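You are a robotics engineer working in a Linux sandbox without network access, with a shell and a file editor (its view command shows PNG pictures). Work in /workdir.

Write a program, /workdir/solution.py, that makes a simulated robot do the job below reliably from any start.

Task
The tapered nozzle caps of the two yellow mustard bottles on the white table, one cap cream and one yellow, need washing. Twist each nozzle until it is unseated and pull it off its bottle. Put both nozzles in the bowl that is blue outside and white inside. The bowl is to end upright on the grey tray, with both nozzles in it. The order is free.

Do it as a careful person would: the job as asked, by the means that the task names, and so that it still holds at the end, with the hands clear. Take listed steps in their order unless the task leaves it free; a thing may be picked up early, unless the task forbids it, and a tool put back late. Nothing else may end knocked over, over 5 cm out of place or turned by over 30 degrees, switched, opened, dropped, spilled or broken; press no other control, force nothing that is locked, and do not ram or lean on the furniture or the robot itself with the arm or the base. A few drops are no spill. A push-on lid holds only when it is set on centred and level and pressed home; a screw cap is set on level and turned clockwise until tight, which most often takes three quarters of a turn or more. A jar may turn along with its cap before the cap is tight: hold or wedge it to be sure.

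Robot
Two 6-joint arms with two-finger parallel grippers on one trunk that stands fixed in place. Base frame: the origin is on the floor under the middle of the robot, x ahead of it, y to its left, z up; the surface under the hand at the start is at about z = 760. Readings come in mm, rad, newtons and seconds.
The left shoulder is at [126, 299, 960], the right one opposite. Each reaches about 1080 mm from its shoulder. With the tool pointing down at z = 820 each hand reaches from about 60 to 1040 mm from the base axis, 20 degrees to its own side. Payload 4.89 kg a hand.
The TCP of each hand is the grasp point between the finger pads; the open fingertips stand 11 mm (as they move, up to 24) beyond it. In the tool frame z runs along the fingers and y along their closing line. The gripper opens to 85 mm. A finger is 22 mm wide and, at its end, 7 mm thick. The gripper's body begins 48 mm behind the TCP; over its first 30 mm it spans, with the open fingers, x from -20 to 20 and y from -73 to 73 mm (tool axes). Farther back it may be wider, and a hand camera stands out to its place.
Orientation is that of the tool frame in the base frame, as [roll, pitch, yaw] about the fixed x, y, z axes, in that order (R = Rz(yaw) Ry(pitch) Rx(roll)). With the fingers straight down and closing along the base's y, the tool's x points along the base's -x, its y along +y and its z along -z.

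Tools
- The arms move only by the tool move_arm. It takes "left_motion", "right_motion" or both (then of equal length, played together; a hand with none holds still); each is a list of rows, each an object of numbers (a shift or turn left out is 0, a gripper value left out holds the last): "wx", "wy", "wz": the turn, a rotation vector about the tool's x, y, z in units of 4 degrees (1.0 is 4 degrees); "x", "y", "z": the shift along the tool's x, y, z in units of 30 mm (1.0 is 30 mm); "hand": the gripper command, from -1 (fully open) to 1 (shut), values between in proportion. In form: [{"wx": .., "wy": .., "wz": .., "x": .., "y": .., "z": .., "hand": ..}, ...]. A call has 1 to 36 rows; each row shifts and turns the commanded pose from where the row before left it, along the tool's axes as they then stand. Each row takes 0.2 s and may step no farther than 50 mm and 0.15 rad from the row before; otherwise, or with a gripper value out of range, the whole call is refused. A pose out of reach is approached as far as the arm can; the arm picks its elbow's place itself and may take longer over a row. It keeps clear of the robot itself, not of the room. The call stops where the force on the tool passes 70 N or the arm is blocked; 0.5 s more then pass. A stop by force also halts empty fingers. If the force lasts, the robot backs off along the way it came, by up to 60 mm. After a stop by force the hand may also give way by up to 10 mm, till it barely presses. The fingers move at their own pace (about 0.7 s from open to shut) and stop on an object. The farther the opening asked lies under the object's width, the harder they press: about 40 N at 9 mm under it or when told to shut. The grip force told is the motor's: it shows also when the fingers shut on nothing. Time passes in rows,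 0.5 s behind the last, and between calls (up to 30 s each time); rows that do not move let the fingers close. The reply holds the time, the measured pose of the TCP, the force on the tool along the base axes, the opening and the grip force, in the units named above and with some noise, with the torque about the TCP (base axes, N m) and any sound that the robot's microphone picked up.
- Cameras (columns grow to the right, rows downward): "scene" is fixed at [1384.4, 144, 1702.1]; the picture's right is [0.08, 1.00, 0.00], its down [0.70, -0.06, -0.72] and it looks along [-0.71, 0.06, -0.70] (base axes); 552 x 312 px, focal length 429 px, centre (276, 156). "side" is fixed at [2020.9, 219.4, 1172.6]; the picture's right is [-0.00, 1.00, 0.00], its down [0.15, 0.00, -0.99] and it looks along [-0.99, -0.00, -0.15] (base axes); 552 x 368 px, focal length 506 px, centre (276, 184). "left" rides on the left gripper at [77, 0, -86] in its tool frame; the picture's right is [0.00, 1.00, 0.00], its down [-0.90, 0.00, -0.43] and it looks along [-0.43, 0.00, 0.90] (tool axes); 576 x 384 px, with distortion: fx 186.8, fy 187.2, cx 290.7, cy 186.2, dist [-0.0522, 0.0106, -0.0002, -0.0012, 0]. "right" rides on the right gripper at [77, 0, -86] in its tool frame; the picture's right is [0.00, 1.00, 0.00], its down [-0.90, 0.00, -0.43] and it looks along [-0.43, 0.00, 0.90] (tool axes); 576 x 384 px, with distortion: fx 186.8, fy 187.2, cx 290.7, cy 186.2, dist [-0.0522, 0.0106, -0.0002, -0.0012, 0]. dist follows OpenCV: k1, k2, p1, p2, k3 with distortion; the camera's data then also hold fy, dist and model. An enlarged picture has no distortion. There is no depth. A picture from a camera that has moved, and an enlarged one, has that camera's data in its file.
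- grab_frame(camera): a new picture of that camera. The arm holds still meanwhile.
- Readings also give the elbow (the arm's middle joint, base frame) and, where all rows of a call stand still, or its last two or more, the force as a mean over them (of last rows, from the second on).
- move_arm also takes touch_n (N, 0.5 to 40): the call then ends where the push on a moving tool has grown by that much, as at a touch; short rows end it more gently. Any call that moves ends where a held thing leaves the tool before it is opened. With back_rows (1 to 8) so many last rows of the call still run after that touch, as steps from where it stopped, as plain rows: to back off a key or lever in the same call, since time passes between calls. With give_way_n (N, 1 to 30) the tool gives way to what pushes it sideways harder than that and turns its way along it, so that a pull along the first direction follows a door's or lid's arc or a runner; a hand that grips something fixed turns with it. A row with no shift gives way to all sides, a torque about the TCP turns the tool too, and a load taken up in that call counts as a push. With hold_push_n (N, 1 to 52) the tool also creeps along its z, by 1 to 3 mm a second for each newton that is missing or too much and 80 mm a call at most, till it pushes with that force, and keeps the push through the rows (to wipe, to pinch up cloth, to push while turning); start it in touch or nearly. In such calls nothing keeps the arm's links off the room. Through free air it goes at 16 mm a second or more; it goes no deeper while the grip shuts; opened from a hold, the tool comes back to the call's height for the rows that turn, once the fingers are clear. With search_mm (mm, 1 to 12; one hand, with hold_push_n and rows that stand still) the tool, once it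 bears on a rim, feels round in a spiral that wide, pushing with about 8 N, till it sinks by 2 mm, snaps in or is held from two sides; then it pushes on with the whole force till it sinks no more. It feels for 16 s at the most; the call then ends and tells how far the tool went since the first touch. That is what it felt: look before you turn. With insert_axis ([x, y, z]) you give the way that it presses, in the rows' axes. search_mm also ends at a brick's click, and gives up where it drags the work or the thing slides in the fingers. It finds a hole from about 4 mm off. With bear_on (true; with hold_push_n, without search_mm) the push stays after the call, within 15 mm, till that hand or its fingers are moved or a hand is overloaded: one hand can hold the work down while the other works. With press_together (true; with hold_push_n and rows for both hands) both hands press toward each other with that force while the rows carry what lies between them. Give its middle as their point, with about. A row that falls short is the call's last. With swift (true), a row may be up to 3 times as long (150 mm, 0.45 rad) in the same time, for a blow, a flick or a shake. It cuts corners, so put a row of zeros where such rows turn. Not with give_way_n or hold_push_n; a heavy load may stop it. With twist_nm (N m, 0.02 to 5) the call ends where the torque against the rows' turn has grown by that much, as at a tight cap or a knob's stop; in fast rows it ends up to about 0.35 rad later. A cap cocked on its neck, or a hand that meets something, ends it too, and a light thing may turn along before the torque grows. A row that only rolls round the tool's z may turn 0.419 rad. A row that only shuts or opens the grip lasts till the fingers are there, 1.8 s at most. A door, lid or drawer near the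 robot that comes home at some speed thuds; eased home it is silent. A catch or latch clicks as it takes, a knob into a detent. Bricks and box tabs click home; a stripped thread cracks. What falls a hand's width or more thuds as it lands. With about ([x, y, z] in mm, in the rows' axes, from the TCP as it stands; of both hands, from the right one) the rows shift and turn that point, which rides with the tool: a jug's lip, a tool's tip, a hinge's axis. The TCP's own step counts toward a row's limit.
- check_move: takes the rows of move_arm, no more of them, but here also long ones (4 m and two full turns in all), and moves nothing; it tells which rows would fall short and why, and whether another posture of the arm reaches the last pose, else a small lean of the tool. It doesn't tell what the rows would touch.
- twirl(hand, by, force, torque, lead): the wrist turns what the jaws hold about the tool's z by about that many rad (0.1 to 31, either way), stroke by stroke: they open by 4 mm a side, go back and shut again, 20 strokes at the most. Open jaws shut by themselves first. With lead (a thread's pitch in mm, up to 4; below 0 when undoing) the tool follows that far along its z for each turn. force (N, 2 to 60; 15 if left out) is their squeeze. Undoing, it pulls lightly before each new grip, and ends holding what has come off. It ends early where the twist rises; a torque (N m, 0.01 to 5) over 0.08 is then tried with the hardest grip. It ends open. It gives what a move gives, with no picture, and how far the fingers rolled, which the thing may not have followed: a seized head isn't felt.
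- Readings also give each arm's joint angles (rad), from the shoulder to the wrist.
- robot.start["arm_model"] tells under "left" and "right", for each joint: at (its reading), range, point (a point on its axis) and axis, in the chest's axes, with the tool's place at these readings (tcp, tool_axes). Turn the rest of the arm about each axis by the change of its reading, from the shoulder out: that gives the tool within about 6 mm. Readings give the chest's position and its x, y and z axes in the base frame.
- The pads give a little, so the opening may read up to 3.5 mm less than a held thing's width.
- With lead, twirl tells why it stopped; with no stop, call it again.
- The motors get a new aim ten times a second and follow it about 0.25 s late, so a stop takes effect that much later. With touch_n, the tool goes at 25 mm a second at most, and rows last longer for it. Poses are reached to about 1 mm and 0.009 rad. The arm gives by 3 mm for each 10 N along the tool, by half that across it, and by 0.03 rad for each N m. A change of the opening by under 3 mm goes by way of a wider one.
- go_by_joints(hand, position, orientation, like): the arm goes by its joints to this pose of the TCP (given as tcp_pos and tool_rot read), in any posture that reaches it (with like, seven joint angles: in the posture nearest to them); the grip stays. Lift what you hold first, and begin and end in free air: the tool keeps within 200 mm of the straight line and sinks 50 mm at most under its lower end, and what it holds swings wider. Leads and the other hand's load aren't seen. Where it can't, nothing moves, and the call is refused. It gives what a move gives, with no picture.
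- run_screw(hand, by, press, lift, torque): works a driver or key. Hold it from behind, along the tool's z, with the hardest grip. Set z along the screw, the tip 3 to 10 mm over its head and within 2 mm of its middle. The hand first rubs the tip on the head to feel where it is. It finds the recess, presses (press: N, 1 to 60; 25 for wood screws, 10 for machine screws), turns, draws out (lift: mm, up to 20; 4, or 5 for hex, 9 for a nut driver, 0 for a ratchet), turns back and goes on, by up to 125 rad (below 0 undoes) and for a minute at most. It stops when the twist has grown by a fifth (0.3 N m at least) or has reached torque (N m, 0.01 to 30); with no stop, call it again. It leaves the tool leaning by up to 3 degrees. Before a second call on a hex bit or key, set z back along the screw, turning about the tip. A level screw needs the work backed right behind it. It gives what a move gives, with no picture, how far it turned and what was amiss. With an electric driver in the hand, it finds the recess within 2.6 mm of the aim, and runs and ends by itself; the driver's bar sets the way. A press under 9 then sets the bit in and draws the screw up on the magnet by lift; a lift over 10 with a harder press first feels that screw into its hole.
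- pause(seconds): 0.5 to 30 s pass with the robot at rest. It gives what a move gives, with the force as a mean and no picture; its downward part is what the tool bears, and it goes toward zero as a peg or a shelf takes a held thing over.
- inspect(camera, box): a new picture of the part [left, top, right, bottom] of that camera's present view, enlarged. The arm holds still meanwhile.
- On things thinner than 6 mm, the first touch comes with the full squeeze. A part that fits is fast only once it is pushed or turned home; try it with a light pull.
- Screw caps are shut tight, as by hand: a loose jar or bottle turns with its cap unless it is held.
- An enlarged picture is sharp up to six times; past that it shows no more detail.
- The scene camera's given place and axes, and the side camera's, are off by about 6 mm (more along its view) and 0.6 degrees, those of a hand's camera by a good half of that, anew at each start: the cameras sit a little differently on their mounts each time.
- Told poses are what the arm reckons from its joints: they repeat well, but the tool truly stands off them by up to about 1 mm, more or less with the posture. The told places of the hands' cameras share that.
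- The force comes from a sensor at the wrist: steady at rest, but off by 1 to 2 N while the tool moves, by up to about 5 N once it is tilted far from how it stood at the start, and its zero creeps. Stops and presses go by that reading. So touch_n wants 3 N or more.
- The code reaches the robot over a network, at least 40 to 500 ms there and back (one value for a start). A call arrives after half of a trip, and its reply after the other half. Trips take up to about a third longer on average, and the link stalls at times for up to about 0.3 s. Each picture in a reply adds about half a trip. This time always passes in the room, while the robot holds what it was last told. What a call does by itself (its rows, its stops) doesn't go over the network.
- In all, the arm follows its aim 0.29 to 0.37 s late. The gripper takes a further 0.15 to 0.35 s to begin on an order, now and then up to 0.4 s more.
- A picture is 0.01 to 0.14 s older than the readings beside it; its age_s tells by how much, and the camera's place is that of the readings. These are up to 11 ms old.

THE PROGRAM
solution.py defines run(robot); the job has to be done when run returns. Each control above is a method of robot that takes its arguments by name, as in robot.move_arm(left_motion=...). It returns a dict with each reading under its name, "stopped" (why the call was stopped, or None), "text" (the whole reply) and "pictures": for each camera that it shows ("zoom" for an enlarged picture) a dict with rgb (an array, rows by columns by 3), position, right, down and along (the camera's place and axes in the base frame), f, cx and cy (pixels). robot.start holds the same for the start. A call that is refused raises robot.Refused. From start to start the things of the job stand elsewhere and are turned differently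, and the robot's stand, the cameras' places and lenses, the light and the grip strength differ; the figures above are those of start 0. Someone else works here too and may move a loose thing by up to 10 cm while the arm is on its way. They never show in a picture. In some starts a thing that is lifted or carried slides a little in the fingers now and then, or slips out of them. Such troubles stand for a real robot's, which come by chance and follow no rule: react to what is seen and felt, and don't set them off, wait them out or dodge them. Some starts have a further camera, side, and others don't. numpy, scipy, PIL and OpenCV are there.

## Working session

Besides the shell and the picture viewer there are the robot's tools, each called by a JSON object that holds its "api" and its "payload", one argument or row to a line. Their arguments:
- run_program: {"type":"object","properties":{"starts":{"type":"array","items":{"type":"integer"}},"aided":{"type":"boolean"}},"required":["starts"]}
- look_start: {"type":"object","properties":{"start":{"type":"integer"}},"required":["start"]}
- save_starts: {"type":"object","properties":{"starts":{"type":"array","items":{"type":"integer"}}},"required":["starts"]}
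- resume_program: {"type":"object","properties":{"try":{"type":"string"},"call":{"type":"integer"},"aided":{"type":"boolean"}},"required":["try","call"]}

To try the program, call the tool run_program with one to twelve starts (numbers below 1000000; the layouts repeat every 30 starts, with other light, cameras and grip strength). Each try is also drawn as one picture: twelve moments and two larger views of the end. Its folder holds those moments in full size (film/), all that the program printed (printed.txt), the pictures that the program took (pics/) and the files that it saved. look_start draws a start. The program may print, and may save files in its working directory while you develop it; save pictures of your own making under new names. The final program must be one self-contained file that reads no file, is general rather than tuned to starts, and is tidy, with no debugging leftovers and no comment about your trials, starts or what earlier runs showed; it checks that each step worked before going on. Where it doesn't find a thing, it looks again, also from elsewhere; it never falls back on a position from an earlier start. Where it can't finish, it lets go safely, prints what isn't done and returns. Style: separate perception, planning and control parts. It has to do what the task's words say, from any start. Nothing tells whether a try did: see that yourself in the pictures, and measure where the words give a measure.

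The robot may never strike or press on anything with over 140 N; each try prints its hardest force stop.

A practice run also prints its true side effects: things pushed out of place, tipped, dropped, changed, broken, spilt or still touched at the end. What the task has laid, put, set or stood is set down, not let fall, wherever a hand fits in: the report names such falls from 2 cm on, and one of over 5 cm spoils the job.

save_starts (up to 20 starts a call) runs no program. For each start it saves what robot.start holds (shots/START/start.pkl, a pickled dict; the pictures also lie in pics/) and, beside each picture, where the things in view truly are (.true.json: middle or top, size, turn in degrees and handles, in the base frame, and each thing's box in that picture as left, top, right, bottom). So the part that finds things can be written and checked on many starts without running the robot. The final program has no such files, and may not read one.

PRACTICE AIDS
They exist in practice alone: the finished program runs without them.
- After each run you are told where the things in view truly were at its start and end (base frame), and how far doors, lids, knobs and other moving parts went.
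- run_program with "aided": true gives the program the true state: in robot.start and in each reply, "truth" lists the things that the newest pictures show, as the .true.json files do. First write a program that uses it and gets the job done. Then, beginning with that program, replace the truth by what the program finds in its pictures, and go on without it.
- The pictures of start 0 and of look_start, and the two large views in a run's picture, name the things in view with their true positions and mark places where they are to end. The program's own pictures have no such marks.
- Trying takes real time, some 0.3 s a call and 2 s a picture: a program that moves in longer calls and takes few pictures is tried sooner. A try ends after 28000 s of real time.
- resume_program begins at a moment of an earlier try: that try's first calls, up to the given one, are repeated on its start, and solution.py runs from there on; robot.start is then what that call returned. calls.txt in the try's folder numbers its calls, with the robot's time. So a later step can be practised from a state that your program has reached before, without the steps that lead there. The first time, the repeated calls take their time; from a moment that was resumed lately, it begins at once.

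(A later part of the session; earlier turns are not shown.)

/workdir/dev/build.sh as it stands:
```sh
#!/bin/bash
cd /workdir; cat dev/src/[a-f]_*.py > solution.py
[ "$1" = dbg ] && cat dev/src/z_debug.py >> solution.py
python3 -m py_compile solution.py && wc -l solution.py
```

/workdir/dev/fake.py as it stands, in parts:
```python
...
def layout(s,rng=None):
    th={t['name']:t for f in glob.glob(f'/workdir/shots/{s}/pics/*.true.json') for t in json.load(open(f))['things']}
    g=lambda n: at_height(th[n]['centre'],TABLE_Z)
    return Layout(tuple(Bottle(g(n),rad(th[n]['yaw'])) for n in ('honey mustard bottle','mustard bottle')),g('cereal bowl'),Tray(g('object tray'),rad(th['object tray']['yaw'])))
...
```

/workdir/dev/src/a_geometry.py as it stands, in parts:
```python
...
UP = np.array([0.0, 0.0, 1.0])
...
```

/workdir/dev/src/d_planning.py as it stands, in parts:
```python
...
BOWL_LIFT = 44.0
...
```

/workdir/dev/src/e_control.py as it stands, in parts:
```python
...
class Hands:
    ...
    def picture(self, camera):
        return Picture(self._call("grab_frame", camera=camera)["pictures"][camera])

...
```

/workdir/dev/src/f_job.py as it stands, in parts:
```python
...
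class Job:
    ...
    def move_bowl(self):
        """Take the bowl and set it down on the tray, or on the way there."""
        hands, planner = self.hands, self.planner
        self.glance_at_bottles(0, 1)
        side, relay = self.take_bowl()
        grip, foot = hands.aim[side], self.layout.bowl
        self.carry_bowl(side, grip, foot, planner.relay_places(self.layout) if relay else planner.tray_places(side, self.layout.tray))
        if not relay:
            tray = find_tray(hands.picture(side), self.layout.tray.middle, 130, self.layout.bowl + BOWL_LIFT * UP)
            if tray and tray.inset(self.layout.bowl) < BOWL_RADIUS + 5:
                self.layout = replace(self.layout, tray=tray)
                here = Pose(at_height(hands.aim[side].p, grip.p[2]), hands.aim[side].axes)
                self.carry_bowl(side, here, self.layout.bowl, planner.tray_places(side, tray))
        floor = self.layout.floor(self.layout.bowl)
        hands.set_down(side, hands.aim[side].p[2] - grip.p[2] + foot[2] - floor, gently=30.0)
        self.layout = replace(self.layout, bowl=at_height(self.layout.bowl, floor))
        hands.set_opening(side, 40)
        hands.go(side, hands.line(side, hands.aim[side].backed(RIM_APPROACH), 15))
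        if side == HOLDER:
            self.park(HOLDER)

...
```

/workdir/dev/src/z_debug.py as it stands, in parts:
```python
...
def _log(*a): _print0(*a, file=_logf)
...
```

```bash
cd /workdir; cat dev/src/c_perception.py
```

```text
# ======================================================================================
# Perception: pictures in, poses out
# ======================================================================================

DARK = 0.25                     # brightness, as a share of the table's, of the robot and the markers
YELLOW, CREAM = 0.45, 0.2       # least saturation of the bottles, and of the paler cap
MOUNT_ERROR = 4.0               # how far a camera may sit from its told place


def saturation(colour):
    """How far a colour is from grey toward yellow, 0 to 1."""
    return ((colour[..., 0] + colour[..., 1]) / 2 - colour[..., 2]) / np.maximum(colour[..., 0], 0.1)


class Picture:
    """A camera picture, with its colours scaled so that the table is (1, 1, 1)."""

    def __init__(self, data):
        self.origin = np.array(data["position"], float)
        self.axes = np.column_stack([data["right"], data["down"], data["along"]]).astype(float)
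        self.focal = np.array([data["f"], data.get("fy", data["f"])], float)
        self.centre = np.array([data["cx"], data["cy"]], float) - 0.5
        self.distortion = np.array(data.get("dist", np.zeros(5)), float)
        rgb = np.asarray(data["rgb"], np.float32)
        self.size = np.array(rgb.shape[1::-1])
        self.colour = rgb / self._table_colour(rgb)

    def _table_colour(self, rgb):
        rows, cols = np.mgrid[0:rgb.shape[0]:5, 0:rgb.shape[1]:5].reshape(2, -1)
        pixels = rgb[rows, cols]
        pale = pixels.min(axis=1) > 0.7 * pixels.max(axis=1)
        chosen = pale & over_table(self.on_level(np.column_stack([cols, rows]), TABLE_Z))
        pixels = pixels[chosen] if chosen.sum() > 100 else pixels
        level = pixels.sum(axis=1)
        low, high = np.percentile(level, [78, 95])
        return np.maximum(np.median(pixels[(level >= low) & (level <= high)], axis=0), 1.0)

    def rays(self, pixels):
        matrix = np.array([[self.focal[0], 0, self.centre[0]], [0, self.focal[1], self.centre[1]], [0, 0, 1]])
        flat = cv2.undistortPoints(np.asarray(pixels, float).reshape(-1, 1, 2), matrix, self.distortion)
        rays = np.column_stack([flat[:, 0], np.ones(len(flat))]) @ self.axes.T
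        return rays / np.linalg.norm(rays, axis=1, keepdims=True)

    def on_level(self, pixels, z):
        """Where the pixels' rays meet a level plane; very far off if they don't."""
        rays = self.rays(pixels)
        reach = (z - self.origin[2]) / np.minimum(rays[:, 2], -1e-6)
        return self.origin + np.where(reach > 0, reach, 1e9)[:, None] * rays

    def project(self, points):
        """Pixels of points, and which of them lie in the picture."""
        local = (np.asarray(points, float) - self.origin) @ self.axes
        flat = local[..., :2] / np.maximum(local[..., 2:], 1e-3)
        r2 = (flat ** 2).sum(axis=-1, keepdims=True)
        k1, k2 = self.distortion[:2]
        pixels = flat * (1 + k1 * r2 + k2 * r2 ** 2) * self.focal + self.centre
        seen = (local[..., 2] > 1) & (pixels >= 0).all(axis=-1) & (pixels <= self.size - 1).all(axis=-1)
        return pixels, seen

    def top_view(self, middle, half, step):
        """The picture redrawn on the level plane through `middle`: points, colours, validity."""
        offsets = np.arange(-round(half / step), round(half / step) + 1) * step
        dx, dy = np.meshgrid(offsets, offsets)
        points = middle + np.dstack([dx, dy, np.zeros_like(dx)])
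        pixels, seen = self.project(points)
        pixels = np.clip(pixels, -1, 1e4).astype(np.float32)
        colour = cv2.remap(self.colour, pixels, None, cv2.INTER_LINEAR, borderMode=cv2.BORDER_REPLICATE)
        return points, colour, seen

    def colours_at(self, points):
        """Colours at those of the points that lie in the picture."""
        pixels, seen = self.project(points)
        cols, rows = np.round(pixels[seen]).astype(int).T
        return self.colour[rows, cols]

    def grain(self, point):
        """Size of a pixel at a point."""
        return float((point - self.origin) @ self.axes[:, 2]) / self.focal[0]


@dataclass(frozen=True, eq=False)
class Outline:
    """Points on the edge of something yellow or cream, as rays from the camera."""
    picture: Picture
    rays: np.ndarray

    def thinned(self, count=80):
        return Outline(self.picture, self.rays[::max(1, len(self.rays) // count)])


@dataclass(frozen=True, eq=False)
class Patch:
    outline: Outline
    pixel: np.ndarray           # its middle
    area: float                 # in pixels


@functools.lru_cache(maxsize=8)
def yellow_patches(picture, least_saturation):
    """The yellow patches of a picture. Edges that border on dark things are left out of their outlines."""
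    scale = 2
    colour = cv2.resize(cv2.GaussianBlur(picture.colour, (0, 0), 0.5), None, fx=scale, fy=scale)
    red, green, blue = cv2.split(colour)
    yellow = (red + green) / 2 - blue
    nearby = np.ones((4 * scale + 1,) * 2)
    mask = ((yellow > 0.1) & (yellow > least_saturation * red) & (yellow > 0.42 * cv2.dilate(yellow, nearby))
            & (green > 0.7 * red) & (green < 1.1 * red))
    mask = cv2.morphologyEx(mask.astype(np.uint8), cv2.MORPH_OPEN, np.ones((3, 3)))
    mask = cv2.morphologyEx(mask, cv2.MORPH_CLOSE, np.ones((5, 5)))
    hidden = cv2.erode(colour.max(axis=2), nearby) < 0.7 * DARK
    hidden[:3], hidden[-3:], hidden[:, :3], hidden[:, -3:] = True, True, True, True
    patches = []
    for contour in cv2.findContours(mask, cv2.RETR_EXTERNAL, cv2.CHAIN_APPROX_NONE)[0]:
        moments = cv2.moments(contour)
        edge = contour[::scale, 0]
        edge = edge[~hidden[edge[:, 1], edge[:, 0]]]
        if moments["m00"] >= 12 * scale ** 2 and len(edge) >= 6:
            middle = np.array([moments["m10"], moments["m01"]]) / moments["m00"]
            patches.append(Patch(Outline(picture, picture.rays((edge + 0.5) / scale - 0.5)),
                                 (middle + 0.5) / scale - 0.5, moments["m00"] / scale ** 2))
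    return patches


def ray_points(origin, rays, middle, half, step):
    """Points along each ray, around its nearest approach to `middle`."""
    reach = (rays @ (middle - origin))[:, None] + np.arange(-half, half + step, step)
    return origin + reach[..., None] * rays[:, None]


def bottle_misfit(outline, bottle, shift=np.zeros(3), step=2.5):
    """By how much each ray of an outline misses (+) or cuts (-) the bottle."""
    picture = outline.picture
    points = ray_points(picture.origin + picture.axes @ shift, outline.rays, bottle.foot + 93 * UP, 100, step)
    return bottle_distance((points - bottle.foot) @ rot_z(bottle.yaw), bottle.capped).min(axis=1)


def softened(errors, width):
    """Residuals whose squares level off beyond a width, so that stray points count for little."""
    return np.sign(errors) * np.sqrt(np.log1p((errors / width) ** 2)) * width


def fit_bottle(outlines, guess, step=2.5):
    """Fit an upright bottle to outlines from one camera, along with that camera's mounting error.

    Returns the bottle and the share of the outlines that it explains.
    """
    outlines = [outline.thinned() for outline in outlines]
    slack = [0.6 + 0.5 * outline.picture.grain(guess.foot + 93 * UP) for outline in outlines]

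    def unpack(x):
        return replace(guess, foot=at_height(x[:2], TABLE_Z), yaw=x[2] / 40)

    def misfit(x):
        return np.concatenate([bottle_misfit(o, unpack(x), x[3:], step) / s for o, s in zip(outlines, slack)])

    def residuals(x, width):
        return np.concatenate([softened(misfit(x), width), x[3:] / MOUNT_ERROR])

    x = np.array([guess.foot[0], guess.foot[1], 40 * guess.yaw, 0, 0, 0])
    for width in (8.0, 1.0):
        x = least_squares(residuals, x, args=(width,), max_nfev=14, xtol=1e-5, ftol=1e-3).x
    return unpack(x), float(np.mean(np.abs(misfit(x)) < 1.6))


def bottle_coverage(picture, bottle):
    """Share of the bottle's body that is yellow in the picture, of what is in view and not behind the robot."""
    across, height = np.meshgrid(np.linspace(-36, 36, 7), np.linspace(10, 130, 13))
    points = bottle.foot + across[..., None] * heading(bottle.yaw) + height[..., None] * UP
    colour = picture.colours_at(points.reshape(-1, 3))
    colour = colour[colour.max(axis=1) > DARK]
    return float(np.mean(saturation(colour) > YELLOW)) if len(colour) > 0.25 * across.size else 0.0


def edges_near(picture, bottle, band):
    """The yellow and cream edges within a band round a bottle's silhouette."""
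    rays = np.vstack([patch.outline.rays for patch in yellow_patches(picture, CREAM)] + [np.empty((0, 3))])
    rays = rays[np.linalg.norm(np.cross(rays, bottle.foot + 93 * UP - picture.origin), axis=1) < 120]
    return Outline(picture, rays[np.abs(bottle_misfit(Outline(picture, rays), bottle)) < band])


def trace_bottle(pictures, bottle):
    """Refit a bottle to the edges near its expected silhouette in one camera's pictures.

    Returns None if the pictures don't bear it out.
    """
    for band in (14.0, 8.0):
        outlines = [edges_near(picture, bottle, band) for picture in pictures]
        lengths = [len(o.rays) * o.picture.grain(bottle.foot + 93 * UP) for o in outlines]
        if min(lengths) < 50 or sum(lengths) < 130:
            return None
        bottle, quality = fit_bottle(outlines, bottle)
    return bottle if quality > 0.5 and max(bottle_coverage(picture, bottle) for picture in pictures) > 0.45 else None


def find_bottles(picture, capped=True):
    """The upright bottles anywhere on the table in a picture."""
    found = []
    for patch in sorted(yellow_patches(picture, YELLOW), key=lambda patch: -patch.area):
        middle = picture.on_level(patch.pixel, TABLE_Z + 85)[0]
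        if over_table(middle) and 1500 < patch.area * picture.grain(middle) ** 2 < 40000:
            sight = bearing(middle - picture.origin)
            fits = [fit_bottle([patch.outline], Bottle(at_height(middle, TABLE_Z), sight + rad(turn), capped), 5.0)[0]
                    for turn in (15, 65, 115, 165)]
            best = min(fits, key=lambda fit: np.minimum(np.abs(bottle_misfit(patch.outline, fit)), 5).mean())
            bottle = trace_bottle([picture], best)
            if bottle and all(flat_distance(bottle.foot, other.foot) > 50 for other in found):
                found.append(bottle)
    return found


def neck_darkness(picture, bottle):
    """Share of dark at the mouth of a bottle seen from above: high when it is open, nothing under a cap."""
    _, colour, seen = picture.top_view(bottle.foot + BOTTLE_HEIGHT * UP, 18, 1.5)
    return float(np.mean(seen & (colour.max(axis=2) < 0.33)))


def find_rim(picture, near, within):
    """The bowl's foot, from the circle of its rim, within reach of `near`; with a score up to 1."""
    step = 1.5
    radii = BOWL_RADIUS + np.arange(-4.5, 4.6, 1.5)
    border = math.ceil(radii[-1] / step) + 1
    points, colour, seen = picture.top_view(near + BOWL_HEIGHT * UP, within + border * step, step)
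    colour = cv2.GaussianBlur(colour, (0, 0), 0.8)
    gx, gy = (cv2.Sobel(colour, cv2.CV_32F, *order, scale=1 / (8 * step)) for order in ((1, 0), (0, 1)))
    xx, xy, yy = (gx * gx).sum(axis=2), (gx * gy).sum(axis=2), (gy * gy).sum(axis=2)
    usable = cv2.erode((seen & (colour.max(axis=2) > 0.7 * DARK)).astype(np.uint8), np.ones((5, 5)))
    strength = np.sqrt(xx + yy)
    strength = usable * strength / (strength + 0.012 / max(1.0, picture.grain(near) / step))
    size = len(points) - 2 * border
    votes = np.zeros((len(radii), size, size), np.float32)
    counts = np.zeros((size, size), np.float32)
    angles = np.linspace(0, 2 * math.pi, 90, endpoint=False)

    def window(image, radius, c, s):
        col, row = border + round(radius * c / step), border + round(radius * s / step)
        return image[row:row + size, col:col + size]

    for c, s in zip(np.cos(angles), np.sin(angles)):
        radial = strength * ((c * c * xx + 2 * c * s * xy + s * s * yy) / (xx + yy + 1e-12)) ** 6
        counts += window(usable, BOWL_RADIUS, c, s)
        for k, radius in enumerate(radii):
            votes[k] += window(radial, radius, c, s)
    votes /= np.maximum(counts, 0.7 * len(angles))
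    k, row, col = np.unravel_index(votes.argmax(), votes.shape)
    return at_height(points[row + border, col + border], near[2]), float(votes[k, row, col])


def bowl_near(picture, near, within):
    """The foot of an upright bowl, white inside, within reach of `near`; or None."""
    foot, score = find_rim(picture, near, within)
    _, inside, seen = picture.top_view(foot + BOWL_HEIGHT * UP, 48, 4)
    inside = inside[seen & (inside.max(axis=2) > DARK)]
    if score > 0.48 and len(inside) > 150 and np.mean(inside.min(axis=1) > 0.42) > 0.5:
        return foot
    return None


def find_bowl(picture):
    """The foot of the bowl that is blue outside and white inside, anywhere in a picture; or None."""
    red, green, blue = cv2.split(cv2.GaussianBlur(picture.colour, (0, 0), 0.6))
    mask = (blue - red > 0.05) & (red < 0.88 * blue) & (blue - green > 0.8 * (green - red))
    count, _, stats, middles = cv2.connectedComponentsWithStats(mask.astype(np.uint8))
    patches = picture.on_level(middles, TABLE_Z + 0.8 * BOWL_HEIGHT)
    order = [i for i in np.argsort(-stats[:, cv2.CC_STAT_AREA]) if i > 0 and over_table(patches[i])]
    for index in order[:12]:
        foot = bowl_near(picture, at_height(patches[index], TABLE_Z), 100)
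        if foot is not None and flat_distance(foot, patches[index]) < 105:
            return foot
    return None


def match_tray(picture, near, within, step, yaws, white_from, bowl):
    """The best place for a grey rounded rectangle with white round it, and its score."""
    border = math.ceil(250 / step)
    points, colour, seen = picture.top_view(at_height(near, TABLE_Z + TRAY_RIM), within + border * step, step)
    if bowl is not None:
        for height in (20, BOWL_HEIGHT):
            share = (picture.origin[2] - bowl[2] - height) / (picture.origin[2] - points[0, 0, 2])
            crossing = picture.origin + share * (points - picture.origin)
            seen &= np.linalg.norm((crossing - bowl)[..., :2], axis=2) > BOWL_RADIUS + 10
    level, tint = colour.mean(axis=2), np.ptp(colour, axis=2)
    grey = (seen & (level > 0.33) & (level < white_from) & (tint < 0.16 * level)).astype(np.float32)
    white = (seen & (level >= white_from) & (tint < 0.2)).astype(np.float32)
    floor = (seen & (level > 0.2) & (tint > 0.2 * level)).astype(np.float32)
    offsets = points[:2 * border + 1, :2 * border + 1] - points[border, border]
    matches = []
    for yaw in yaws:
        inset = Tray(np.zeros(3), yaw).inset(offsets)
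        inner, ring = (inset > 0).astype(np.float32), ((inset < 0) & (inset > -35)).astype(np.float32)
        score = (cv2.matchTemplate(grey - white - floor, inner / inner.sum(), cv2.TM_CCORR)
                 + cv2.matchTemplate(white - grey, 0.5 * ring / ring.sum(), cv2.TM_CCORR))
        score[~over_table(points[border:-border, border:-border])] = -1
        row, col = np.unravel_index(score.argmax(), score.shape)
        matches.append((float(score[row, col]), Tray(at_height(points[row + border, col + border], TABLE_Z), yaw)))
    return max(matches, key=lambda match: match[0])


def find_tray(picture, near=None, within=None, bowl=None):
    """The grey tray, anywhere or within reach of `near`, with the bowl possibly in front; or None."""
    if near is None:
        (x0, x1), (y0, y1) = TABLE_AREA
        near, within = np.array([(x0 + x1) / 2, (y0 + y1) / 2, TABLE_Z]), (y1 - y0) / 2
    matches = []
    for white_from in (0.7, 0.78, 0.88):
        _, rough = match_tray(picture, near, within, 10.0, np.radians(np.arange(0, 180, 7.5)), white_from, bowl)
        yaws = rough.yaw + np.radians(np.arange(-6, 6.1, 1.5))
        matches.append(match_tray(picture, rough.middle, 24, 3.0, yaws, white_from, bowl))
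    score, tray = max(matches, key=lambda match: match[0])
    return tray if score > (0.7 if bowl is None else 0.5) else None


def caps_in(picture, foot):
    """Where the yellow and the cream cap lie in a bowl seen from above, as offsets from its middle."""
    def disk(radius):
        return cv2.getStructuringElement(cv2.MORPH_ELLIPSE, (2 * radius + 1,) * 2)

    points, colour, seen = picture.top_view(foot + 24 * UP, 62, 1.0)
    offsets = points - foot - 24 * UP
    inside = seen & (np.linalg.norm(offsets, axis=2) < 60) & (colour.max(axis=2) > DARK)
    if not inside.any():
        return []
    tint = saturation(cv2.GaussianBlur(colour, (0, 0), 1.5)) * inside
    yellow = cv2.morphologyEx((tint > 0.56).astype(np.uint8), cv2.MORPH_OPEN, disk(6))
    cream = (tint > np.median(tint[inside]) + 0.11) & (cv2.dilate(yellow, disk(6)) == 0)
    cream = cv2.morphologyEx(cream.astype(np.uint8), cv2.MORPH_OPEN, disk(6))
    return [offsets[mask > 0].mean(axis=0) for mask in (yellow, cream) if mask.sum() > 220]


def cap_patches(picture):
    """Yellow or cream patches of a cap's size, each with its place on the table."""
    for patch in yellow_patches(picture, CREAM):
        spot = picture.on_level(patch.pixel, TABLE_Z + 16)[0]
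        if over_table(spot):
            sight = spot - picture.origin
            area = patch.area * picture.grain(spot) ** 2 * (sight @ picture.axes[:, 2]) / norm(sight)
            extent = np.linalg.norm(np.cross(patch.outline.rays, sight), axis=1).max()
            around = picture.colours_at([spot + 45 * heading(angle) - 14 * UP for angle in np.arange(16) * math.pi / 8])
            if 380 < area < 2200 and extent < 38 and np.sum((saturation(around) < 0.15) & (around.max(axis=1) > 0.4)) > 4:
                yield patch, spot


def cap_misfit(outline, cap, shift):
    """By how much each ray of an outline misses (+) or cuts (-) a loose cap."""
    picture = outline.picture
    points = ray_points(picture.origin + picture.axes @ shift, outline.rays, cap.base + 12 * cap.axis, 27, 1.0) - cap.base
    return cap_distance(points @ cap.axis, np.linalg.norm(np.cross(points, cap.axis), axis=2)).min(axis=1)


def fit_cap(outlines, spot, floor):
    """Fit a cap at rest on a level floor to outlines from one camera; None if they show something else."""
    outlines = [outline.thinned(50) for outline in outlines]

    def unpack(x, rest):
        tilt, height = rest
        return Cap(at_height(x[:2], floor + height), math.cos(tilt) * heading(x[2] / 20) + math.sin(tilt) * UP, floor)

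    def misfit(x, rest):
        return np.concatenate([cap_misfit(outline, unpack(x, rest), x[3:]) for outline in outlines])

    def residuals(x, rest):
        return np.concatenate([softened(misfit(x, rest), 2.0), x[3:] / MOUNT_ERROR])

    seeds = [(CAP_RESTS[0], 0.0)] + [(rest, turn) for rest in CAP_RESTS[1:] for turn in np.arange(6) * math.pi / 3]
    fits = [(least_squares(residuals, [spot[0], spot[1], 20 * turn, 0, 0, 0], args=(rest,), max_nfev=15, ftol=1e-3), rest)
            for rest, turn in seeds]
    best, rest = min(fits, key=lambda fit: fit[0].cost)
    return unpack(best.x, rest) if np.mean(np.abs(misfit(best.x, rest)) < 3) > 0.7 else None
```

```bash
cd /workdir; python3 - <<'E'
import re
p='dev/src/f_job.py'; s=open(p).read()
s=s.replace('tray = find_tray(hands.picture(side), self.layout.tray.middle, 130, self.layout.bowl + BOWL_LIFT * UP)','tray = find_tray(hands.picture("scene"), self.layout.tray.middle, 130, self.layout.bowl + BOWL_LIFT * UP)')
open(p,'w').write(s)
p='dev/src/z_debug.py'; s=open(p).read()
s+='''
_find_tray = find_tray
def find_tray(*a, **k):
    t = _find_tray(*a, **k); _log('      find_tray', t and (t.middle[:2], round(math.degrees(t.yaw)))); return t
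'''
open(p,'w').write(s)
E
dev/build.sh dbg
```

```text
1773 solution.py
```

{"api": "run_program", "payload": {
  "starts": [1,2,3,5,47,12,11,31,32,33,13,14],
  "aided": true
}}

```text
start 1: the program ran to its end; ended at 267 s after 168 calls; force stops 0; side effects: none; picture: runs/011_start1/film.png
truly, at the start (base frame, mm): honey mustard bottle middle [473.0, 309.0, 840.0], turned 23.0 degrees; nozzle cap middle [473.0, 309.0, 929.0], turned 23.0 degrees; bowl top [457.0, 61.0, 768.0], turned -174.0 degrees; mustard bottle middle [838.0, 246.0, 843.0], turned 90.0 degrees; nozzle cap middle [838.0, 246.0, 932.0], turned 90.0 degrees; cereal bowl middle [457.0, 61.0, 794.0], turned -174.0 degrees; object tray middle [526.0, -260.0, 771.0], turned 0.0 degrees
truly, at the end (base frame, mm): honey mustard bottle middle [475.0, 311.0, 840.0], turned 24.0 degrees; nozzle cap middle [512.0, -256.0, 789.0], turned 90.0 degrees; bowl top [527.0, -256.0, 772.0], turned -172.0 degrees; mustard bottle middle [840.0, 247.0, 843.0], turned 91.0 degrees; nozzle cap middle [548.0, -253.0, 793.0], turned 165.0 degrees; cereal bowl middle [527.0, -256.0, 798.0], turned -172.0 degrees; object tray middle [526.0, -260.0, 771.0], turned 0.0 degrees; kitchen scale tare button middle [610.0, -565.0, 779.0], slid to -0.0 (shut 0.0, open 2.0); kitchen scale middle [696.0, -510.0, 769.0], turned -90.0 degrees
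truly, parts that move: kitchen scale tare button slides from 0 (shut) to 2 (open) mm: -0 at the start, -0 to -0 on the way, -0 at the end; scale power button slides from 0 (shut) to 2 (open) mm: -0 at the start, -0 to -0 on the way, -0 at the end
[#168] Done: both caps lie in the bowl, and the bowl stands on the tray.

start 2: the program ran to its end; ended at 274 s after 185 calls; force stops 0; side effects: none; picture: runs/011_start2/film.png
truly, at the start (base frame, mm): honey mustard bottle middle [591.0, 546.0, 840.0], turned 58.0 degrees; nozzle cap middle [591.0, 546.0, 929.0], turned 58.0 degrees; bowl top [516.0, 149.0, 768.0], turned -93.0 degrees; mustard bottle middle [912.0, 260.0, 843.0], turned 90.0 degrees; nozzle cap middle [912.0, 260.0, 932.0], turned 90.0 degrees; cereal bowl middle [516.0, 149.0, 794.0], turned -93.0 degrees; object tray middle [499.0, -346.0, 771.0], turned 90.0 degrees
truly, at the end (base frame, mm): honey mustard bottle middle [590.0, 545.0, 840.0], turned 58.0 degrees; nozzle cap middle [546.0, -280.0, 791.0], turned 121.0 degrees; bowl top [530.0, -280.0, 772.0], turned -93.0 degrees; mustard bottle middle [912.0, 261.0, 843.0], turned 91.0 degrees; nozzle cap middle [511.0, -279.0, 793.0], turned 170.0 degrees; cereal bowl middle [530.0, -280.0, 798.0], turned -93.0 degrees; object tray middle [499.0, -346.0, 771.0], turned 90.0 degrees; kitchen scale tare button middle [684.0, -551.0, 779.0], slid to -0.0 (shut 0.0, open 2.0)
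truly, parts that move: kitchen scale tare button slides from 0 (shut) to 2 (open) mm: -0 at the start, -0 to -0 on the way, -0 at the end; scale power button slides from 0 (shut) to 2 (open) mm: -0 at the start, -0 to -0 on the way, -0 at the end
[#185] Done: both caps lie in the bowl, and the bowl stands on the tray.

start 3: the program ran to its end; ended at 328 s after 176 calls; force stops 0; side effects: none; picture: runs/011_start3/film.png
truly, at the start (base frame, mm): honey mustard bottle middle [659.0, 361.0, 840.0], turned 77.0 degrees; nozzle cap middle [659.0, 361.0, 929.0], turned 77.0 degrees; bowl top [526.0, 180.0, 768.0], turned 54.0 degrees; mustard bottle middle [962.0, 330.0, 843.0], turned 90.0 degrees; nozzle cap middle [962.0, 330.0, 932.0], turned 90.0 degrees; cereal bowl middle [526.0, 180.0, 794.0], turned 54.0 degrees; object tray middle [643.0, -183.0, 771.0], turned -178.0 degrees
truly, at the end (base frame, mm): honey mustard bottle middle [656.0, 361.0, 840.0], turned 79.0 degrees; nozzle cap middle [623.0, -172.0, 789.0], turned 142.0 degrees; bowl top [640.0, -171.0, 772.0], turned 51.0 degrees; mustard bottle middle [958.0, 328.0, 843.0], turned 94.0 degrees; nozzle cap middle [658.0, -167.0, 792.0], turned 176.0 degrees; cereal bowl middle [640.0, -171.0, 798.0], turned 51.0 degrees; object tray middle [643.0, -183.0, 771.0], turned -178.0 degrees; kitchen scale tare button middle [734.0, -481.0, 779.0], slid to -0.0 (shut 0.0, open 2.0)
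truly, parts that move: kitchen scale tare button slides from 0 (shut) to 2 (open) mm: -0 at the start, -0 to -0 on the way, -0 at the end; scale power button slides from 0 (shut) to 2 (open) mm: -0 at the start, -0 to -0 on the way, -0 at the end
[#176] Done: both caps lie in the bowl, and the bowl stands on the tray.

start 5: the program ran to its end; ended at 313 s after 174 calls; force stops 0; side effects: none; picture: runs/011_start5/film.png
truly, at the start (base frame, mm): honey mustard bottle middle [585.0, 573.0, 840.0], turned 178.0 degrees; nozzle cap middle [585.0, 573.0, 929.0], turned 178.0 degrees; bowl top [530.0, -7.0, 768.0], turned 80.0 degrees; mustard bottle middle [912.0, 229.0, 843.0], turned 90.0 degrees; nozzle cap middle [912.0, 229.0, 932.0], turned 90.0 degrees; cereal bowl middle [530.0, -7.0, 794.0], turned 80.0 degrees; object tray middle [600.0, -276.0, 771.0], turned 0.0 degrees
truly, at the end (base frame, mm): honey mustard bottle middle [587.0, 572.0, 840.0], turned 180.0 degrees; nozzle cap middle [608.0, -266.0, 791.0], turned -119.0 degrees; bowl top [592.0, -267.0, 772.0], turned 80.0 degrees; mustard bottle middle [912.0, 231.0, 843.0], turned 93.0 degrees; nozzle cap middle [573.0, -266.0, 792.0], turned 165.0 degrees; cereal bowl middle [592.0, -267.0, 798.0], turned 80.0 degrees; object tray middle [600.0, -276.0, 771.0], turned 0.0 degrees; scale power button middle [658.0, -526.0, 770.0], slid to -0.0 (shut 0.0, open 2.0); kitchen scale tare button middle [684.0, -581.0, 779.0], slid to -0.0 (shut 0.0, open 2.0)
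truly, parts that move: scale power button slides from 0 (shut) to 2 (open) mm: -0 at the start, -0 to -0 on the way, -0 at the end; kitchen scale tare button slides from 0 (shut) to 2 (open) mm: -0 at the start, -0 to -0 on the way, -0 at the end
[#174] Done: both caps lie in the bowl, and the bowl stands on the tray.

start 47: the program ran to its end; ended at 366 s after 191 calls; force stops 0; side effects: none; picture: runs/011_start47/film.png
truly, at the start (base frame, mm): honey mustard bottle middle [506.0, 651.0, 840.0], turned 147.0 degrees; nozzle cap middle [506.0, 651.0, 929.0], turned 147.0 degrees; bowl top [480.0, 77.0, 768.0], turned -81.0 degrees; mustard bottle middle [912.0, 302.0, 843.0], turned 90.0 degrees; nozzle cap middle [912.0, 302.0, 932.0], turned 90.0 degrees; cereal bowl middle [480.0, 77.0, 794.0], turned -81.0 degrees; object tray middle [600.0, -204.0, 771.0], turned 0.0 degrees
truly, at the end (base frame, mm): honey mustard bottle middle [507.0, 651.0, 840.0], turned 147.0 degrees; nozzle cap middle [619.0, -208.0, 793.0], turned -145.0 degrees; bowl top [601.0, -208.0, 772.0], turned -83.0 degrees; mustard bottle middle [911.0, 301.0, 843.0], turned 95.0 degrees; nozzle cap middle [584.0, -209.0, 789.0], turned 171.0 degrees; cereal bowl middle [601.0, -208.0, 798.0], turned -83.0 degrees; object tray middle [600.0, -204.0, 771.0], turned 0.0 degrees; kitchen scale tare button middle [684.0, -509.0, 779.0], slid to -0.0 (shut 0.0, open 2.0)
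truly, parts that move: scale power button slides from 0 (shut) to 2 (open) mm: -0 at the start, -0 to -0 on the way, -0 at the end; kitchen scale tare button slides from 0 (shut) to 2 (open) mm: -0 at the start, -0 to -0 on the way, -0 at the end
[#15] Setback in move_bowl: the bowl is no longer where it was seen
[#191] Done: both caps lie in the bowl, and the bowl stands on the tray.

start 12: the program ran to its end; ended at 317 s after 190 calls; force stops 0; side effects: none; picture: runs/011_start12/film.png
truly, at the start (base frame, mm): honey mustard bottle middle [520.0, 671.0, 840.0], turned -100.0 degrees; nozzle cap middle [520.0, 671.0, 929.0], turned -100.0 degrees; bowl top [517.0, 411.0, 768.0], turned -161.0 degrees; mustard bottle middle [962.0, 406.0, 843.0], turned 90.0 degrees; nozzle cap middle [962.0, 406.0, 932.0], turned 90.0 degrees; cereal bowl middle [517.0, 411.0, 794.0], turned -161.0 degrees; object tray middle [650.0, -100.0, 771.0], turned 0.0 degrees
truly, at the end (base frame, mm): honey mustard bottle middle [519.0, 670.0, 840.0], turned -99.0 degrees; nozzle cap middle [662.0, -98.0, 792.0], turned -19.0 degrees; bowl top [645.0, -104.0, 772.0], turned -159.0 degrees; mustard bottle middle [957.0, 408.0, 843.0], turned 93.0 degrees; nozzle cap middle [628.0, -110.0, 792.0], turned -171.0 degrees; cereal bowl middle [645.0, -104.0, 798.0], turned -159.0 degrees; object tray middle [650.0, -100.0, 771.0], turned 0.0 degrees
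truly, parts that move: kitchen scale tare button slides from 0 (shut) to 2 (open) mm: -0 at the start, -0 to -0 on the way, -0 at the end; scale power button slides from 0 (shut) to 2 (open) mm: -0 at the start, -0 to -0 on the way, -0 at the end
[#190] Done: both caps lie in the bowl, and the bowl stands on the tray.

start 11: the program ran to its end; ended at 379 s after 222 calls; force stops 0; side effects: none; picture: runs/011_start11/film.png
truly, at the start (base frame, mm): honey mustard bottle middle [487.0, 559.0, 840.0], turned 19.0 degrees; nozzle cap middle [487.0, 559.0, 929.0], turned 19.0 degrees; bowl top [578.0, 366.0, 768.0], turned -117.0 degrees; mustard bottle middle [912.0, 358.0, 843.0], turned 90.0 degrees; nozzle cap middle [912.0, 358.0, 932.0], turned 90.0 degrees; cereal bowl middle [578.0, 366.0, 794.0], turned -117.0 degrees; object tray middle [555.0, -150.0, 771.0], turned 1.0 degrees
truly, at the end (base frame, mm): honey mustard bottle middle [482.0, 555.0, 840.0], turned 12.0 degrees; nozzle cap middle [568.0, -144.0, 794.0], turned -100.0 degrees; bowl top [550.0, -150.0, 772.0], turned -124.0 degrees; mustard bottle middle [912.0, 357.0, 843.0], turned 92.0 degrees; nozzle cap middle [531.0, -153.0, 793.0], turned 176.0 degrees; cereal bowl middle [550.0, -150.0, 798.0], turned -124.0 degrees; object tray middle [555.0, -150.0, 771.0], turned 1.0 degrees; kitchen scale tare button middle [684.0, -453.0, 779.0], slid to -0.0 (shut 0.0, open 2.0)
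truly, parts that move: kitchen scale tare button slides from 0 (shut) to 2 (open) mm: -0 at the start, -0 to -0 on the way, -0 at the end; scale power button slides from 0 (shut) to 2 (open) mm: -0 at the start, -0 to -0 on the way, -0 at the end
[#173] Setback in uncap: the bottle slid in the fingers
[#222] Done: both caps lie in the bowl, and the bowl stands on the tray.

start 31: the program ran to its end; ended at 282 s after 171 calls; force stops 0; side effects: none; picture: runs/011_start31/film.png
truly, at the start (base frame, mm): honey mustard bottle middle [473.0, 309.0, 840.0], turned 23.0 degrees; nozzle cap middle [473.0, 309.0, 929.0], turned 23.0 degrees; bowl top [457.0, 61.0, 768.0], turned -174.0 degrees; mustard bottle middle [838.0, 246.0, 843.0], turned 90.0 degrees; nozzle cap middle [838.0, 246.0, 932.0], turned 90.0 degrees; cereal bowl middle [457.0, 61.0, 794.0], turned -174.0 degrees; object tray middle [526.0, -260.0, 771.0], turned 0.0 degrees
truly, at the end (base frame, mm): honey mustard bottle middle [471.0, 310.0, 840.0], turned 19.0 degrees; nozzle cap middle [513.0, -268.0, 789.0], turned 89.0 degrees; bowl top [528.0, -271.0, 772.0], turned -172.0 degrees; mustard bottle middle [836.0, 248.0, 843.0], turned 91.0 degrees; nozzle cap middle [550.0, -275.0, 795.0], turned 166.0 degrees; cereal bowl middle [528.0, -271.0, 798.0], turned -172.0 degrees; object tray middle [526.0, -260.0, 771.0], turned 0.0 degrees; kitchen scale tare button middle [610.0, -565.0, 779.0], slid to -0.0 (shut 0.0, open 2.0); kitchen scale middle [696.0, -510.0, 769.0], turned -90.0 degrees
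truly, parts that move: scale power button slides from 0 (shut) to 2 (open) mm: -0 at the start, -0 to -0 on the way, -0 at the end; kitchen scale tare button slides from 0 (shut) to 2 (open) mm: -0 at the start, -0 to -0 on the way, -0 at the end
[#171] Done: both caps lie in the bowl, and the bowl stands on the tray.

start 32: the program ran to its end; ended at 294 s after 185 calls; force stops 0; side effects: none; picture: runs/011_start32/film.png
truly, at the start (base frame, mm): honey mustard bottle middle [591.0, 546.0, 840.0], turned 58.0 degrees; nozzle cap middle [591.0, 546.0, 929.0], turned 58.0 degrees; bowl top [516.0, 149.0, 768.0], turned -93.0 degrees; mustard bottle middle [912.0, 260.0, 843.0], turned 90.0 degrees; nozzle cap middle [912.0, 260.0, 932.0], turned 90.0 degrees; cereal bowl middle [516.0, 149.0, 794.0], turned -93.0 degrees; object tray middle [499.0, -346.0, 771.0], turned 90.0 degrees
truly, at the end (base frame, mm): honey mustard bottle middle [594.0, 546.0, 840.0], turned 57.0 degrees; nozzle cap middle [569.0, -253.0, 794.0], turned 122.0 degrees; bowl top [547.0, -253.0, 772.0], turned -91.0 degrees; mustard bottle middle [911.0, 261.0, 843.0], turned 92.0 degrees; nozzle cap middle [533.0, -254.0, 789.0], turned 176.0 degrees; cereal bowl middle [547.0, -253.0, 798.0], turned -91.0 degrees; object tray middle [499.0, -346.0, 771.0], turned 90.0 degrees; kitchen scale tare button middle [684.0, -551.0, 779.0], slid to -0.0 (shut 0.0, open 2.0)
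truly, parts that move: kitchen scale tare button slides from 0 (shut) to 2 (open) mm: -0 at the start, -0 to -0 on the way, -0 at the end; scale power button slides from 0 (shut) to 2 (open) mm: -0 at the start, -0 to -0 on the way, -0 at the end
[#185] Done: both caps lie in the bowl, and the bowl stands on the tray.

start 33: the program ran to its end; ended at 263 s after 173 calls; force stops 0; side effects: none; picture: runs/011_start33/film.png
truly, at the start (base frame, mm): honey mustard bottle middle [659.0, 361.0, 840.0], turned 77.0 degrees; nozzle cap middle [659.0, 361.0, 929.0], turned 77.0 degrees; bowl top [526.0, 180.0, 768.0], turned 54.0 degrees; mustard bottle middle [962.0, 330.0, 843.0], turned 90.0 degrees; nozzle cap middle [962.0, 330.0, 932.0], turned 90.0 degrees; cereal bowl middle [526.0, 180.0, 794.0], turned 54.0 degrees; object tray middle [643.0, -183.0, 771.0], turned -178.0 degrees
truly, at the end (base frame, mm): honey mustard bottle middle [660.0, 363.0, 840.0], turned 77.0 degrees; nozzle cap middle [613.0, -178.0, 793.0], turned 148.0 degrees; bowl top [633.0, -177.0, 772.0], turned 54.0 degrees; mustard bottle middle [960.0, 330.0, 843.0], turned 91.0 degrees; nozzle cap middle [652.0, -176.0, 794.0], turned 166.0 degrees; cereal bowl middle [633.0, -177.0, 798.0], turned 54.0 degrees; object tray middle [643.0, -183.0, 771.0], turned -178.0 degrees; kitchen scale tare button middle [734.0, -481.0, 779.0], slid to -0.0 (shut 0.0, open 2.0)
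truly, parts that move: kitchen scale tare button slides from 0 (shut) to 2 (open) mm: -0 at the start, -0 to -0 on the way, -0 at the end; scale power button slides from 0 (shut) to 2 (open) mm: -0 at the start, -0 to -0 on the way, -0 at the end
[#173] Done: both caps lie in the bowl, and the bowl stands on the tray.

start 13: the program ran to its end; ended at 305 s after 176 calls; force stops 0; side effects: none; picture: runs/011_start13/film.png
truly, at the start (base frame, mm): honey mustard bottle middle [472.0, 463.0, 840.0], turned -144.0 degrees; nozzle cap middle [472.0, 463.0, 929.0], turned -144.0 degrees; bowl top [513.0, 201.0, 768.0], turned -160.0 degrees; mustard bottle middle [912.0, 336.0, 843.0], turned 90.0 degrees; nozzle cap middle [912.0, 336.0, 932.0], turned 90.0 degrees; cereal bowl middle [513.0, 201.0, 794.0], turned -160.0 degrees; object tray middle [600.0, -169.0, 771.0], turned 0.0 degrees
truly, at the end (base frame, mm): honey mustard bottle middle [470.0, 460.0, 840.0], turned -141.0 degrees; nozzle cap middle [607.0, -166.0, 794.0], turned -67.0 degrees; bowl top [591.0, -173.0, 772.0], turned -153.0 degrees; mustard bottle middle [910.0, 335.0, 843.0], turned 92.0 degrees; nozzle cap middle [572.0, -179.0, 793.0], turned 179.0 degrees; cereal bowl middle [591.0, -173.0, 798.0], turned -153.0 degrees; object tray middle [600.0, -169.0, 771.0], turned 0.0 degrees; kitchen scale tare button middle [684.0, -474.0, 779.0], slid to -0.0 (shut 0.0, open 2.0)
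truly, parts that move: scale power button slides from 0 (shut) to 2 (open) mm: -0 at the start, -0 to -0 on the way, -0 at the end; kitchen scale tare button slides from 0 (shut) to 2 (open) mm: -0 at the start, -0 to -0 on the way, -0 at the end
[#176] Done: both caps lie in the bowl, and the bowl stands on the tray.

start 14: the program ran to its end; ended at 363 s after 184 calls; force stops 0; side effects: none; picture: runs/011_start14/film.png
truly, at the start (base frame, mm): honey mustard bottle middle [580.0, 541.0, 840.0], turned -51.0 degrees; nozzle cap middle [580.0, 541.0, 929.0], turned -51.0 degrees; bowl top [637.0, 364.0, 768.0], turned -62.0 degrees; mustard bottle middle [962.0, 395.0, 843.0], turned 90.0 degrees; nozzle cap middle [962.0, 395.0, 932.0], turned 90.0 degrees; cereal bowl middle [637.0, 364.0, 794.0], turned -62.0 degrees; object tray middle [650.0, -110.0, 771.0], turned 0.0 degrees
truly, at the end (base frame, mm): honey mustard bottle middle [575.0, 545.0, 840.0], turned -52.0 degrees; nozzle cap middle [672.0, -109.0, 795.0], turned 30.0 degrees; bowl top [652.0, -112.0, 772.0], turned -80.0 degrees; mustard bottle middle [957.0, 396.0, 843.0], turned 92.0 degrees; nozzle cap middle [638.0, -116.0, 789.0], turned 178.0 degrees; cereal bowl middle [652.0, -112.0, 798.0], turned -80.0 degrees; object tray middle [650.0, -110.0, 771.0], turned 0.0 degrees; kitchen scale tare button middle [734.0, -415.0, 779.0], slid to -0.0 (shut 0.0, open 2.0)
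truly, parts that move: kitchen scale tare button slides from 0 (shut) to 2 (open) mm: -0 at the start, -0 to -0 on the way, -0 at the end; scale power button slides from 0 (shut) to 2 (open) mm: -0 at the start, -0 to -0 on the way, -0 at the end
[#184] Done: both caps lie in the bowl, and the bowl stands on the tray.
```

```bash
cd /workdir; sed -n 1,60p runs/011_start47/log.txt | cut -c1-230
```

```text
      find_tray (array([ 593., -208.]), 0)
      est bottle 0 [899.4 309.5] -89.5 True
      est bottle 1 [489.1 646.8] 149.3 True
      est bowl [467.   75.3 761. ]
      est tray [ 593. -208.] 0
      truth ('honey ', [506, 651, 840], 147, 0) ('nozzle', [506, 651, 929], 147, 0) ('mustar', [912, 302, 843], 90, 0) ('nozzle', [912, 302, 932], 90, 0) ('cereal', [480, 77, 794], -81, 0) ('object', [600, -204, 771], 0, 0)
#2 3.4 travel<look_at_tray move_arm R 7  [587.7, -208.7, 1114.0] F [1.0, 0.4, 0.5] T [-0.08, 0.12, -0.02] w 85.3 0.0 
#3  look_at_tray<review_bowl grab_frame {'camera': 'right'}
      find_tray (array([ 599., -205.]), 0)
      est tray [ 599. -205.] 0
      caps [] False
#4  glance_at_bottles<move_bowl grab_frame {'camera': 'scene'}
#6 8.5 travel<park move_arm L 5  [490.1, 550.5, 1130.4] F [-0.2, -0.5, -0.2] T [0.07, -0.03, -0.01] w 85.3 0.0 
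#8 11.9 travel<look_at_bowl move_arm R 9  [450.1, 55.6, 1055.5] F [0.5, -1.0, -0.1] T [0.12, 0.07, 0.08] w 85.3 0.1 
#9  look_at_bowl<take_bowl grab_frame {'camera': 'right'}
      est bowl [480.5  78.3 761. ]
#10 14.7 take_bowl<move_bowl move_arm R 1 -0.2941176470588236 [450.5, 55.2, 1055.4] F [-0.1, -0.3, -0.2] T [0.04, -0.03, 0.04] w 55.1 0.0 
#12 17.6 travel<take_bowl move_arm R 5  [404.9, 141.8, 899.2] F [0.5, 0.8, -0.2] T [-0.15, 0.07, -0.04] w 55.1 0.1 
#13  confirm_bowl<take_bowl grab_frame {'camera': 'right'}
      est bowl [479.   79.8 761. ]
#14 20.0 take_bowl<move_bowl move_arm R 3  [413.5, 134.7, 861.4] F [0.2, 0.3, 0.4] T [-0.05, 0.05, -0.01] w 55.1 0.0 
      truth ('cereal', [532, 79, 794], -82, 0)
#15  confirm_bowl<take_bowl grab_frame {'camera': 'right'}
      est bowl [528.5  82.8 761. ]
>>> Setback in move_bowl: the bowl is no longer where it was seen
#16 23.1 let_go move_arm R 6  [392.2, 152.3, 942.1] F [0.4, 0.1, -0.4] T [-0.05, 0.03, -0.02] w 55.1 0.0 
#18 27.2 travel<look_at_tray move_arm R 13  [593.4, -205.2, 1114.8] F [0.0, 0.1, 0.1] T [-0.03, -0.01, 0.0] w 55.1 0.1 
#19  look_at_tray<review_bowl grab_frame {'camera': 'right'}
      find_tray (array([ 599., -205.]), 0)
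      est tray [ 599. -205.] 0
      caps [] False
#20  glance_at_bottles<move_bowl grab_frame {'camera': 'scene'}
#22 33.3 travel<look_at_bowl move_arm R 8  [512.0, 63.0, 1054.9] F [0.6, -1.4, -0.2] T [0.17, 0.08, 0.08] w 55.1 0.1 
#23  look_at_bowl<take_bowl grab_frame {'camera': 'right'}
      est bowl [531.5  81.3 761. ]
#25 36.7 travel<take_bowl move_arm R 5  [455.7, 144.1, 899.1] F [0.0, -0.4, 0.1] T [0.02, 0.01, -0.01] w 55.1 0.2 
#26  confirm_bowl<take_bowl grab_frame {'camera': 'right'}
      est bowl [530.   81.3 761. ]
#27 39.1 take_bowl<move_bowl move_arm R 3  [463.9, 135.5, 861.3] F [0.3, 0.2, -0.3] T [-0.06, 0.05, -0.03] w 55.1 0.3 
#28  confirm_bowl<take_bowl grab_frame {'camera': 'right'}
      est bowl [530.   82.8 761. ]
#29 42.8 take_bowl<move_bowl move_arm R 9  [475.6, 128.2, 818.6] F [0.5, 0.2, 0.3] T [-0.04, 0.07, -0.04] w 55.1 0.1 
#30 45.0 take_bowl<move_bowl move_arm R 1 1.0 [475.7, 128.0, 818.9] F [1.6, -1.4, 0.9] T [0.0, 0.08, -0.1] w 12.0 43.8 
      truth ('cereal', [532, 80, 794], -81, 1)
#32 47.4 carry_bowl<move_bowl move_arm R 3  [475.0, 127.9, 840.1] F [0.4, 0.1, -3.9] T [0.1, 0.2, -0.03] w 12.0 43.8 
      truth ('cereal', [531, 80, 816], -81, 1)
      est bowl [530.   82.8 761. ]
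#33 49.1 carry_bowl<move_bowl move_arm R 3  [475.8, 127.8, 862.3] F [0.8, 0.4, -4.1] T [0.06, 0.24, -0.04] w 12.0 43.5 
      truth ('cereal', [532, 80, 838], -81, 1)
      est bowl [530.   82.8 761. ]
#34 50.5 carry_bowl<move_bowl move_arm R 2  [485.2, 87.1, 862.8] F [1.0, 0.6, -3.1] T [0.07, 0.31, -0.05] w 12.0 43.8 
      truth ('cereal', [541, 40, 838], -81, 1)
      est bowl [539.9  41.7 761. ]
#35 51.9 carry_bowl<move_bowl move_arm R 2  [495.0, 45.5, 862.6] F [0.7, 0.5, -3.4] T [0.05, 0.27, -0.04] w 12.0 43.5 
      truth ('cereal', [551, -2, 838], -81, 1)
      est bowl [549.7   0.6 761. ]
#36 53.4 carry_bowl<move_bowl move_arm R 2  [504.9, 4.7, 862.7] F [0.5, 0.6, -3.7] T [0.03, 0.25, -0.03] w 12.0 43.6 
      truth ('cereal', [561, -43, 838], -81, 1)
      est bowl [559.6 -40.5 761. ]
#37 54.9 carry_bowl<move_bowl move_arm R 2  [514.8, -36.8, 862.5] F [0.7, 0.8, -3.3] T [0.02, 0.27, -0.05] w 12.0 43.7 
```

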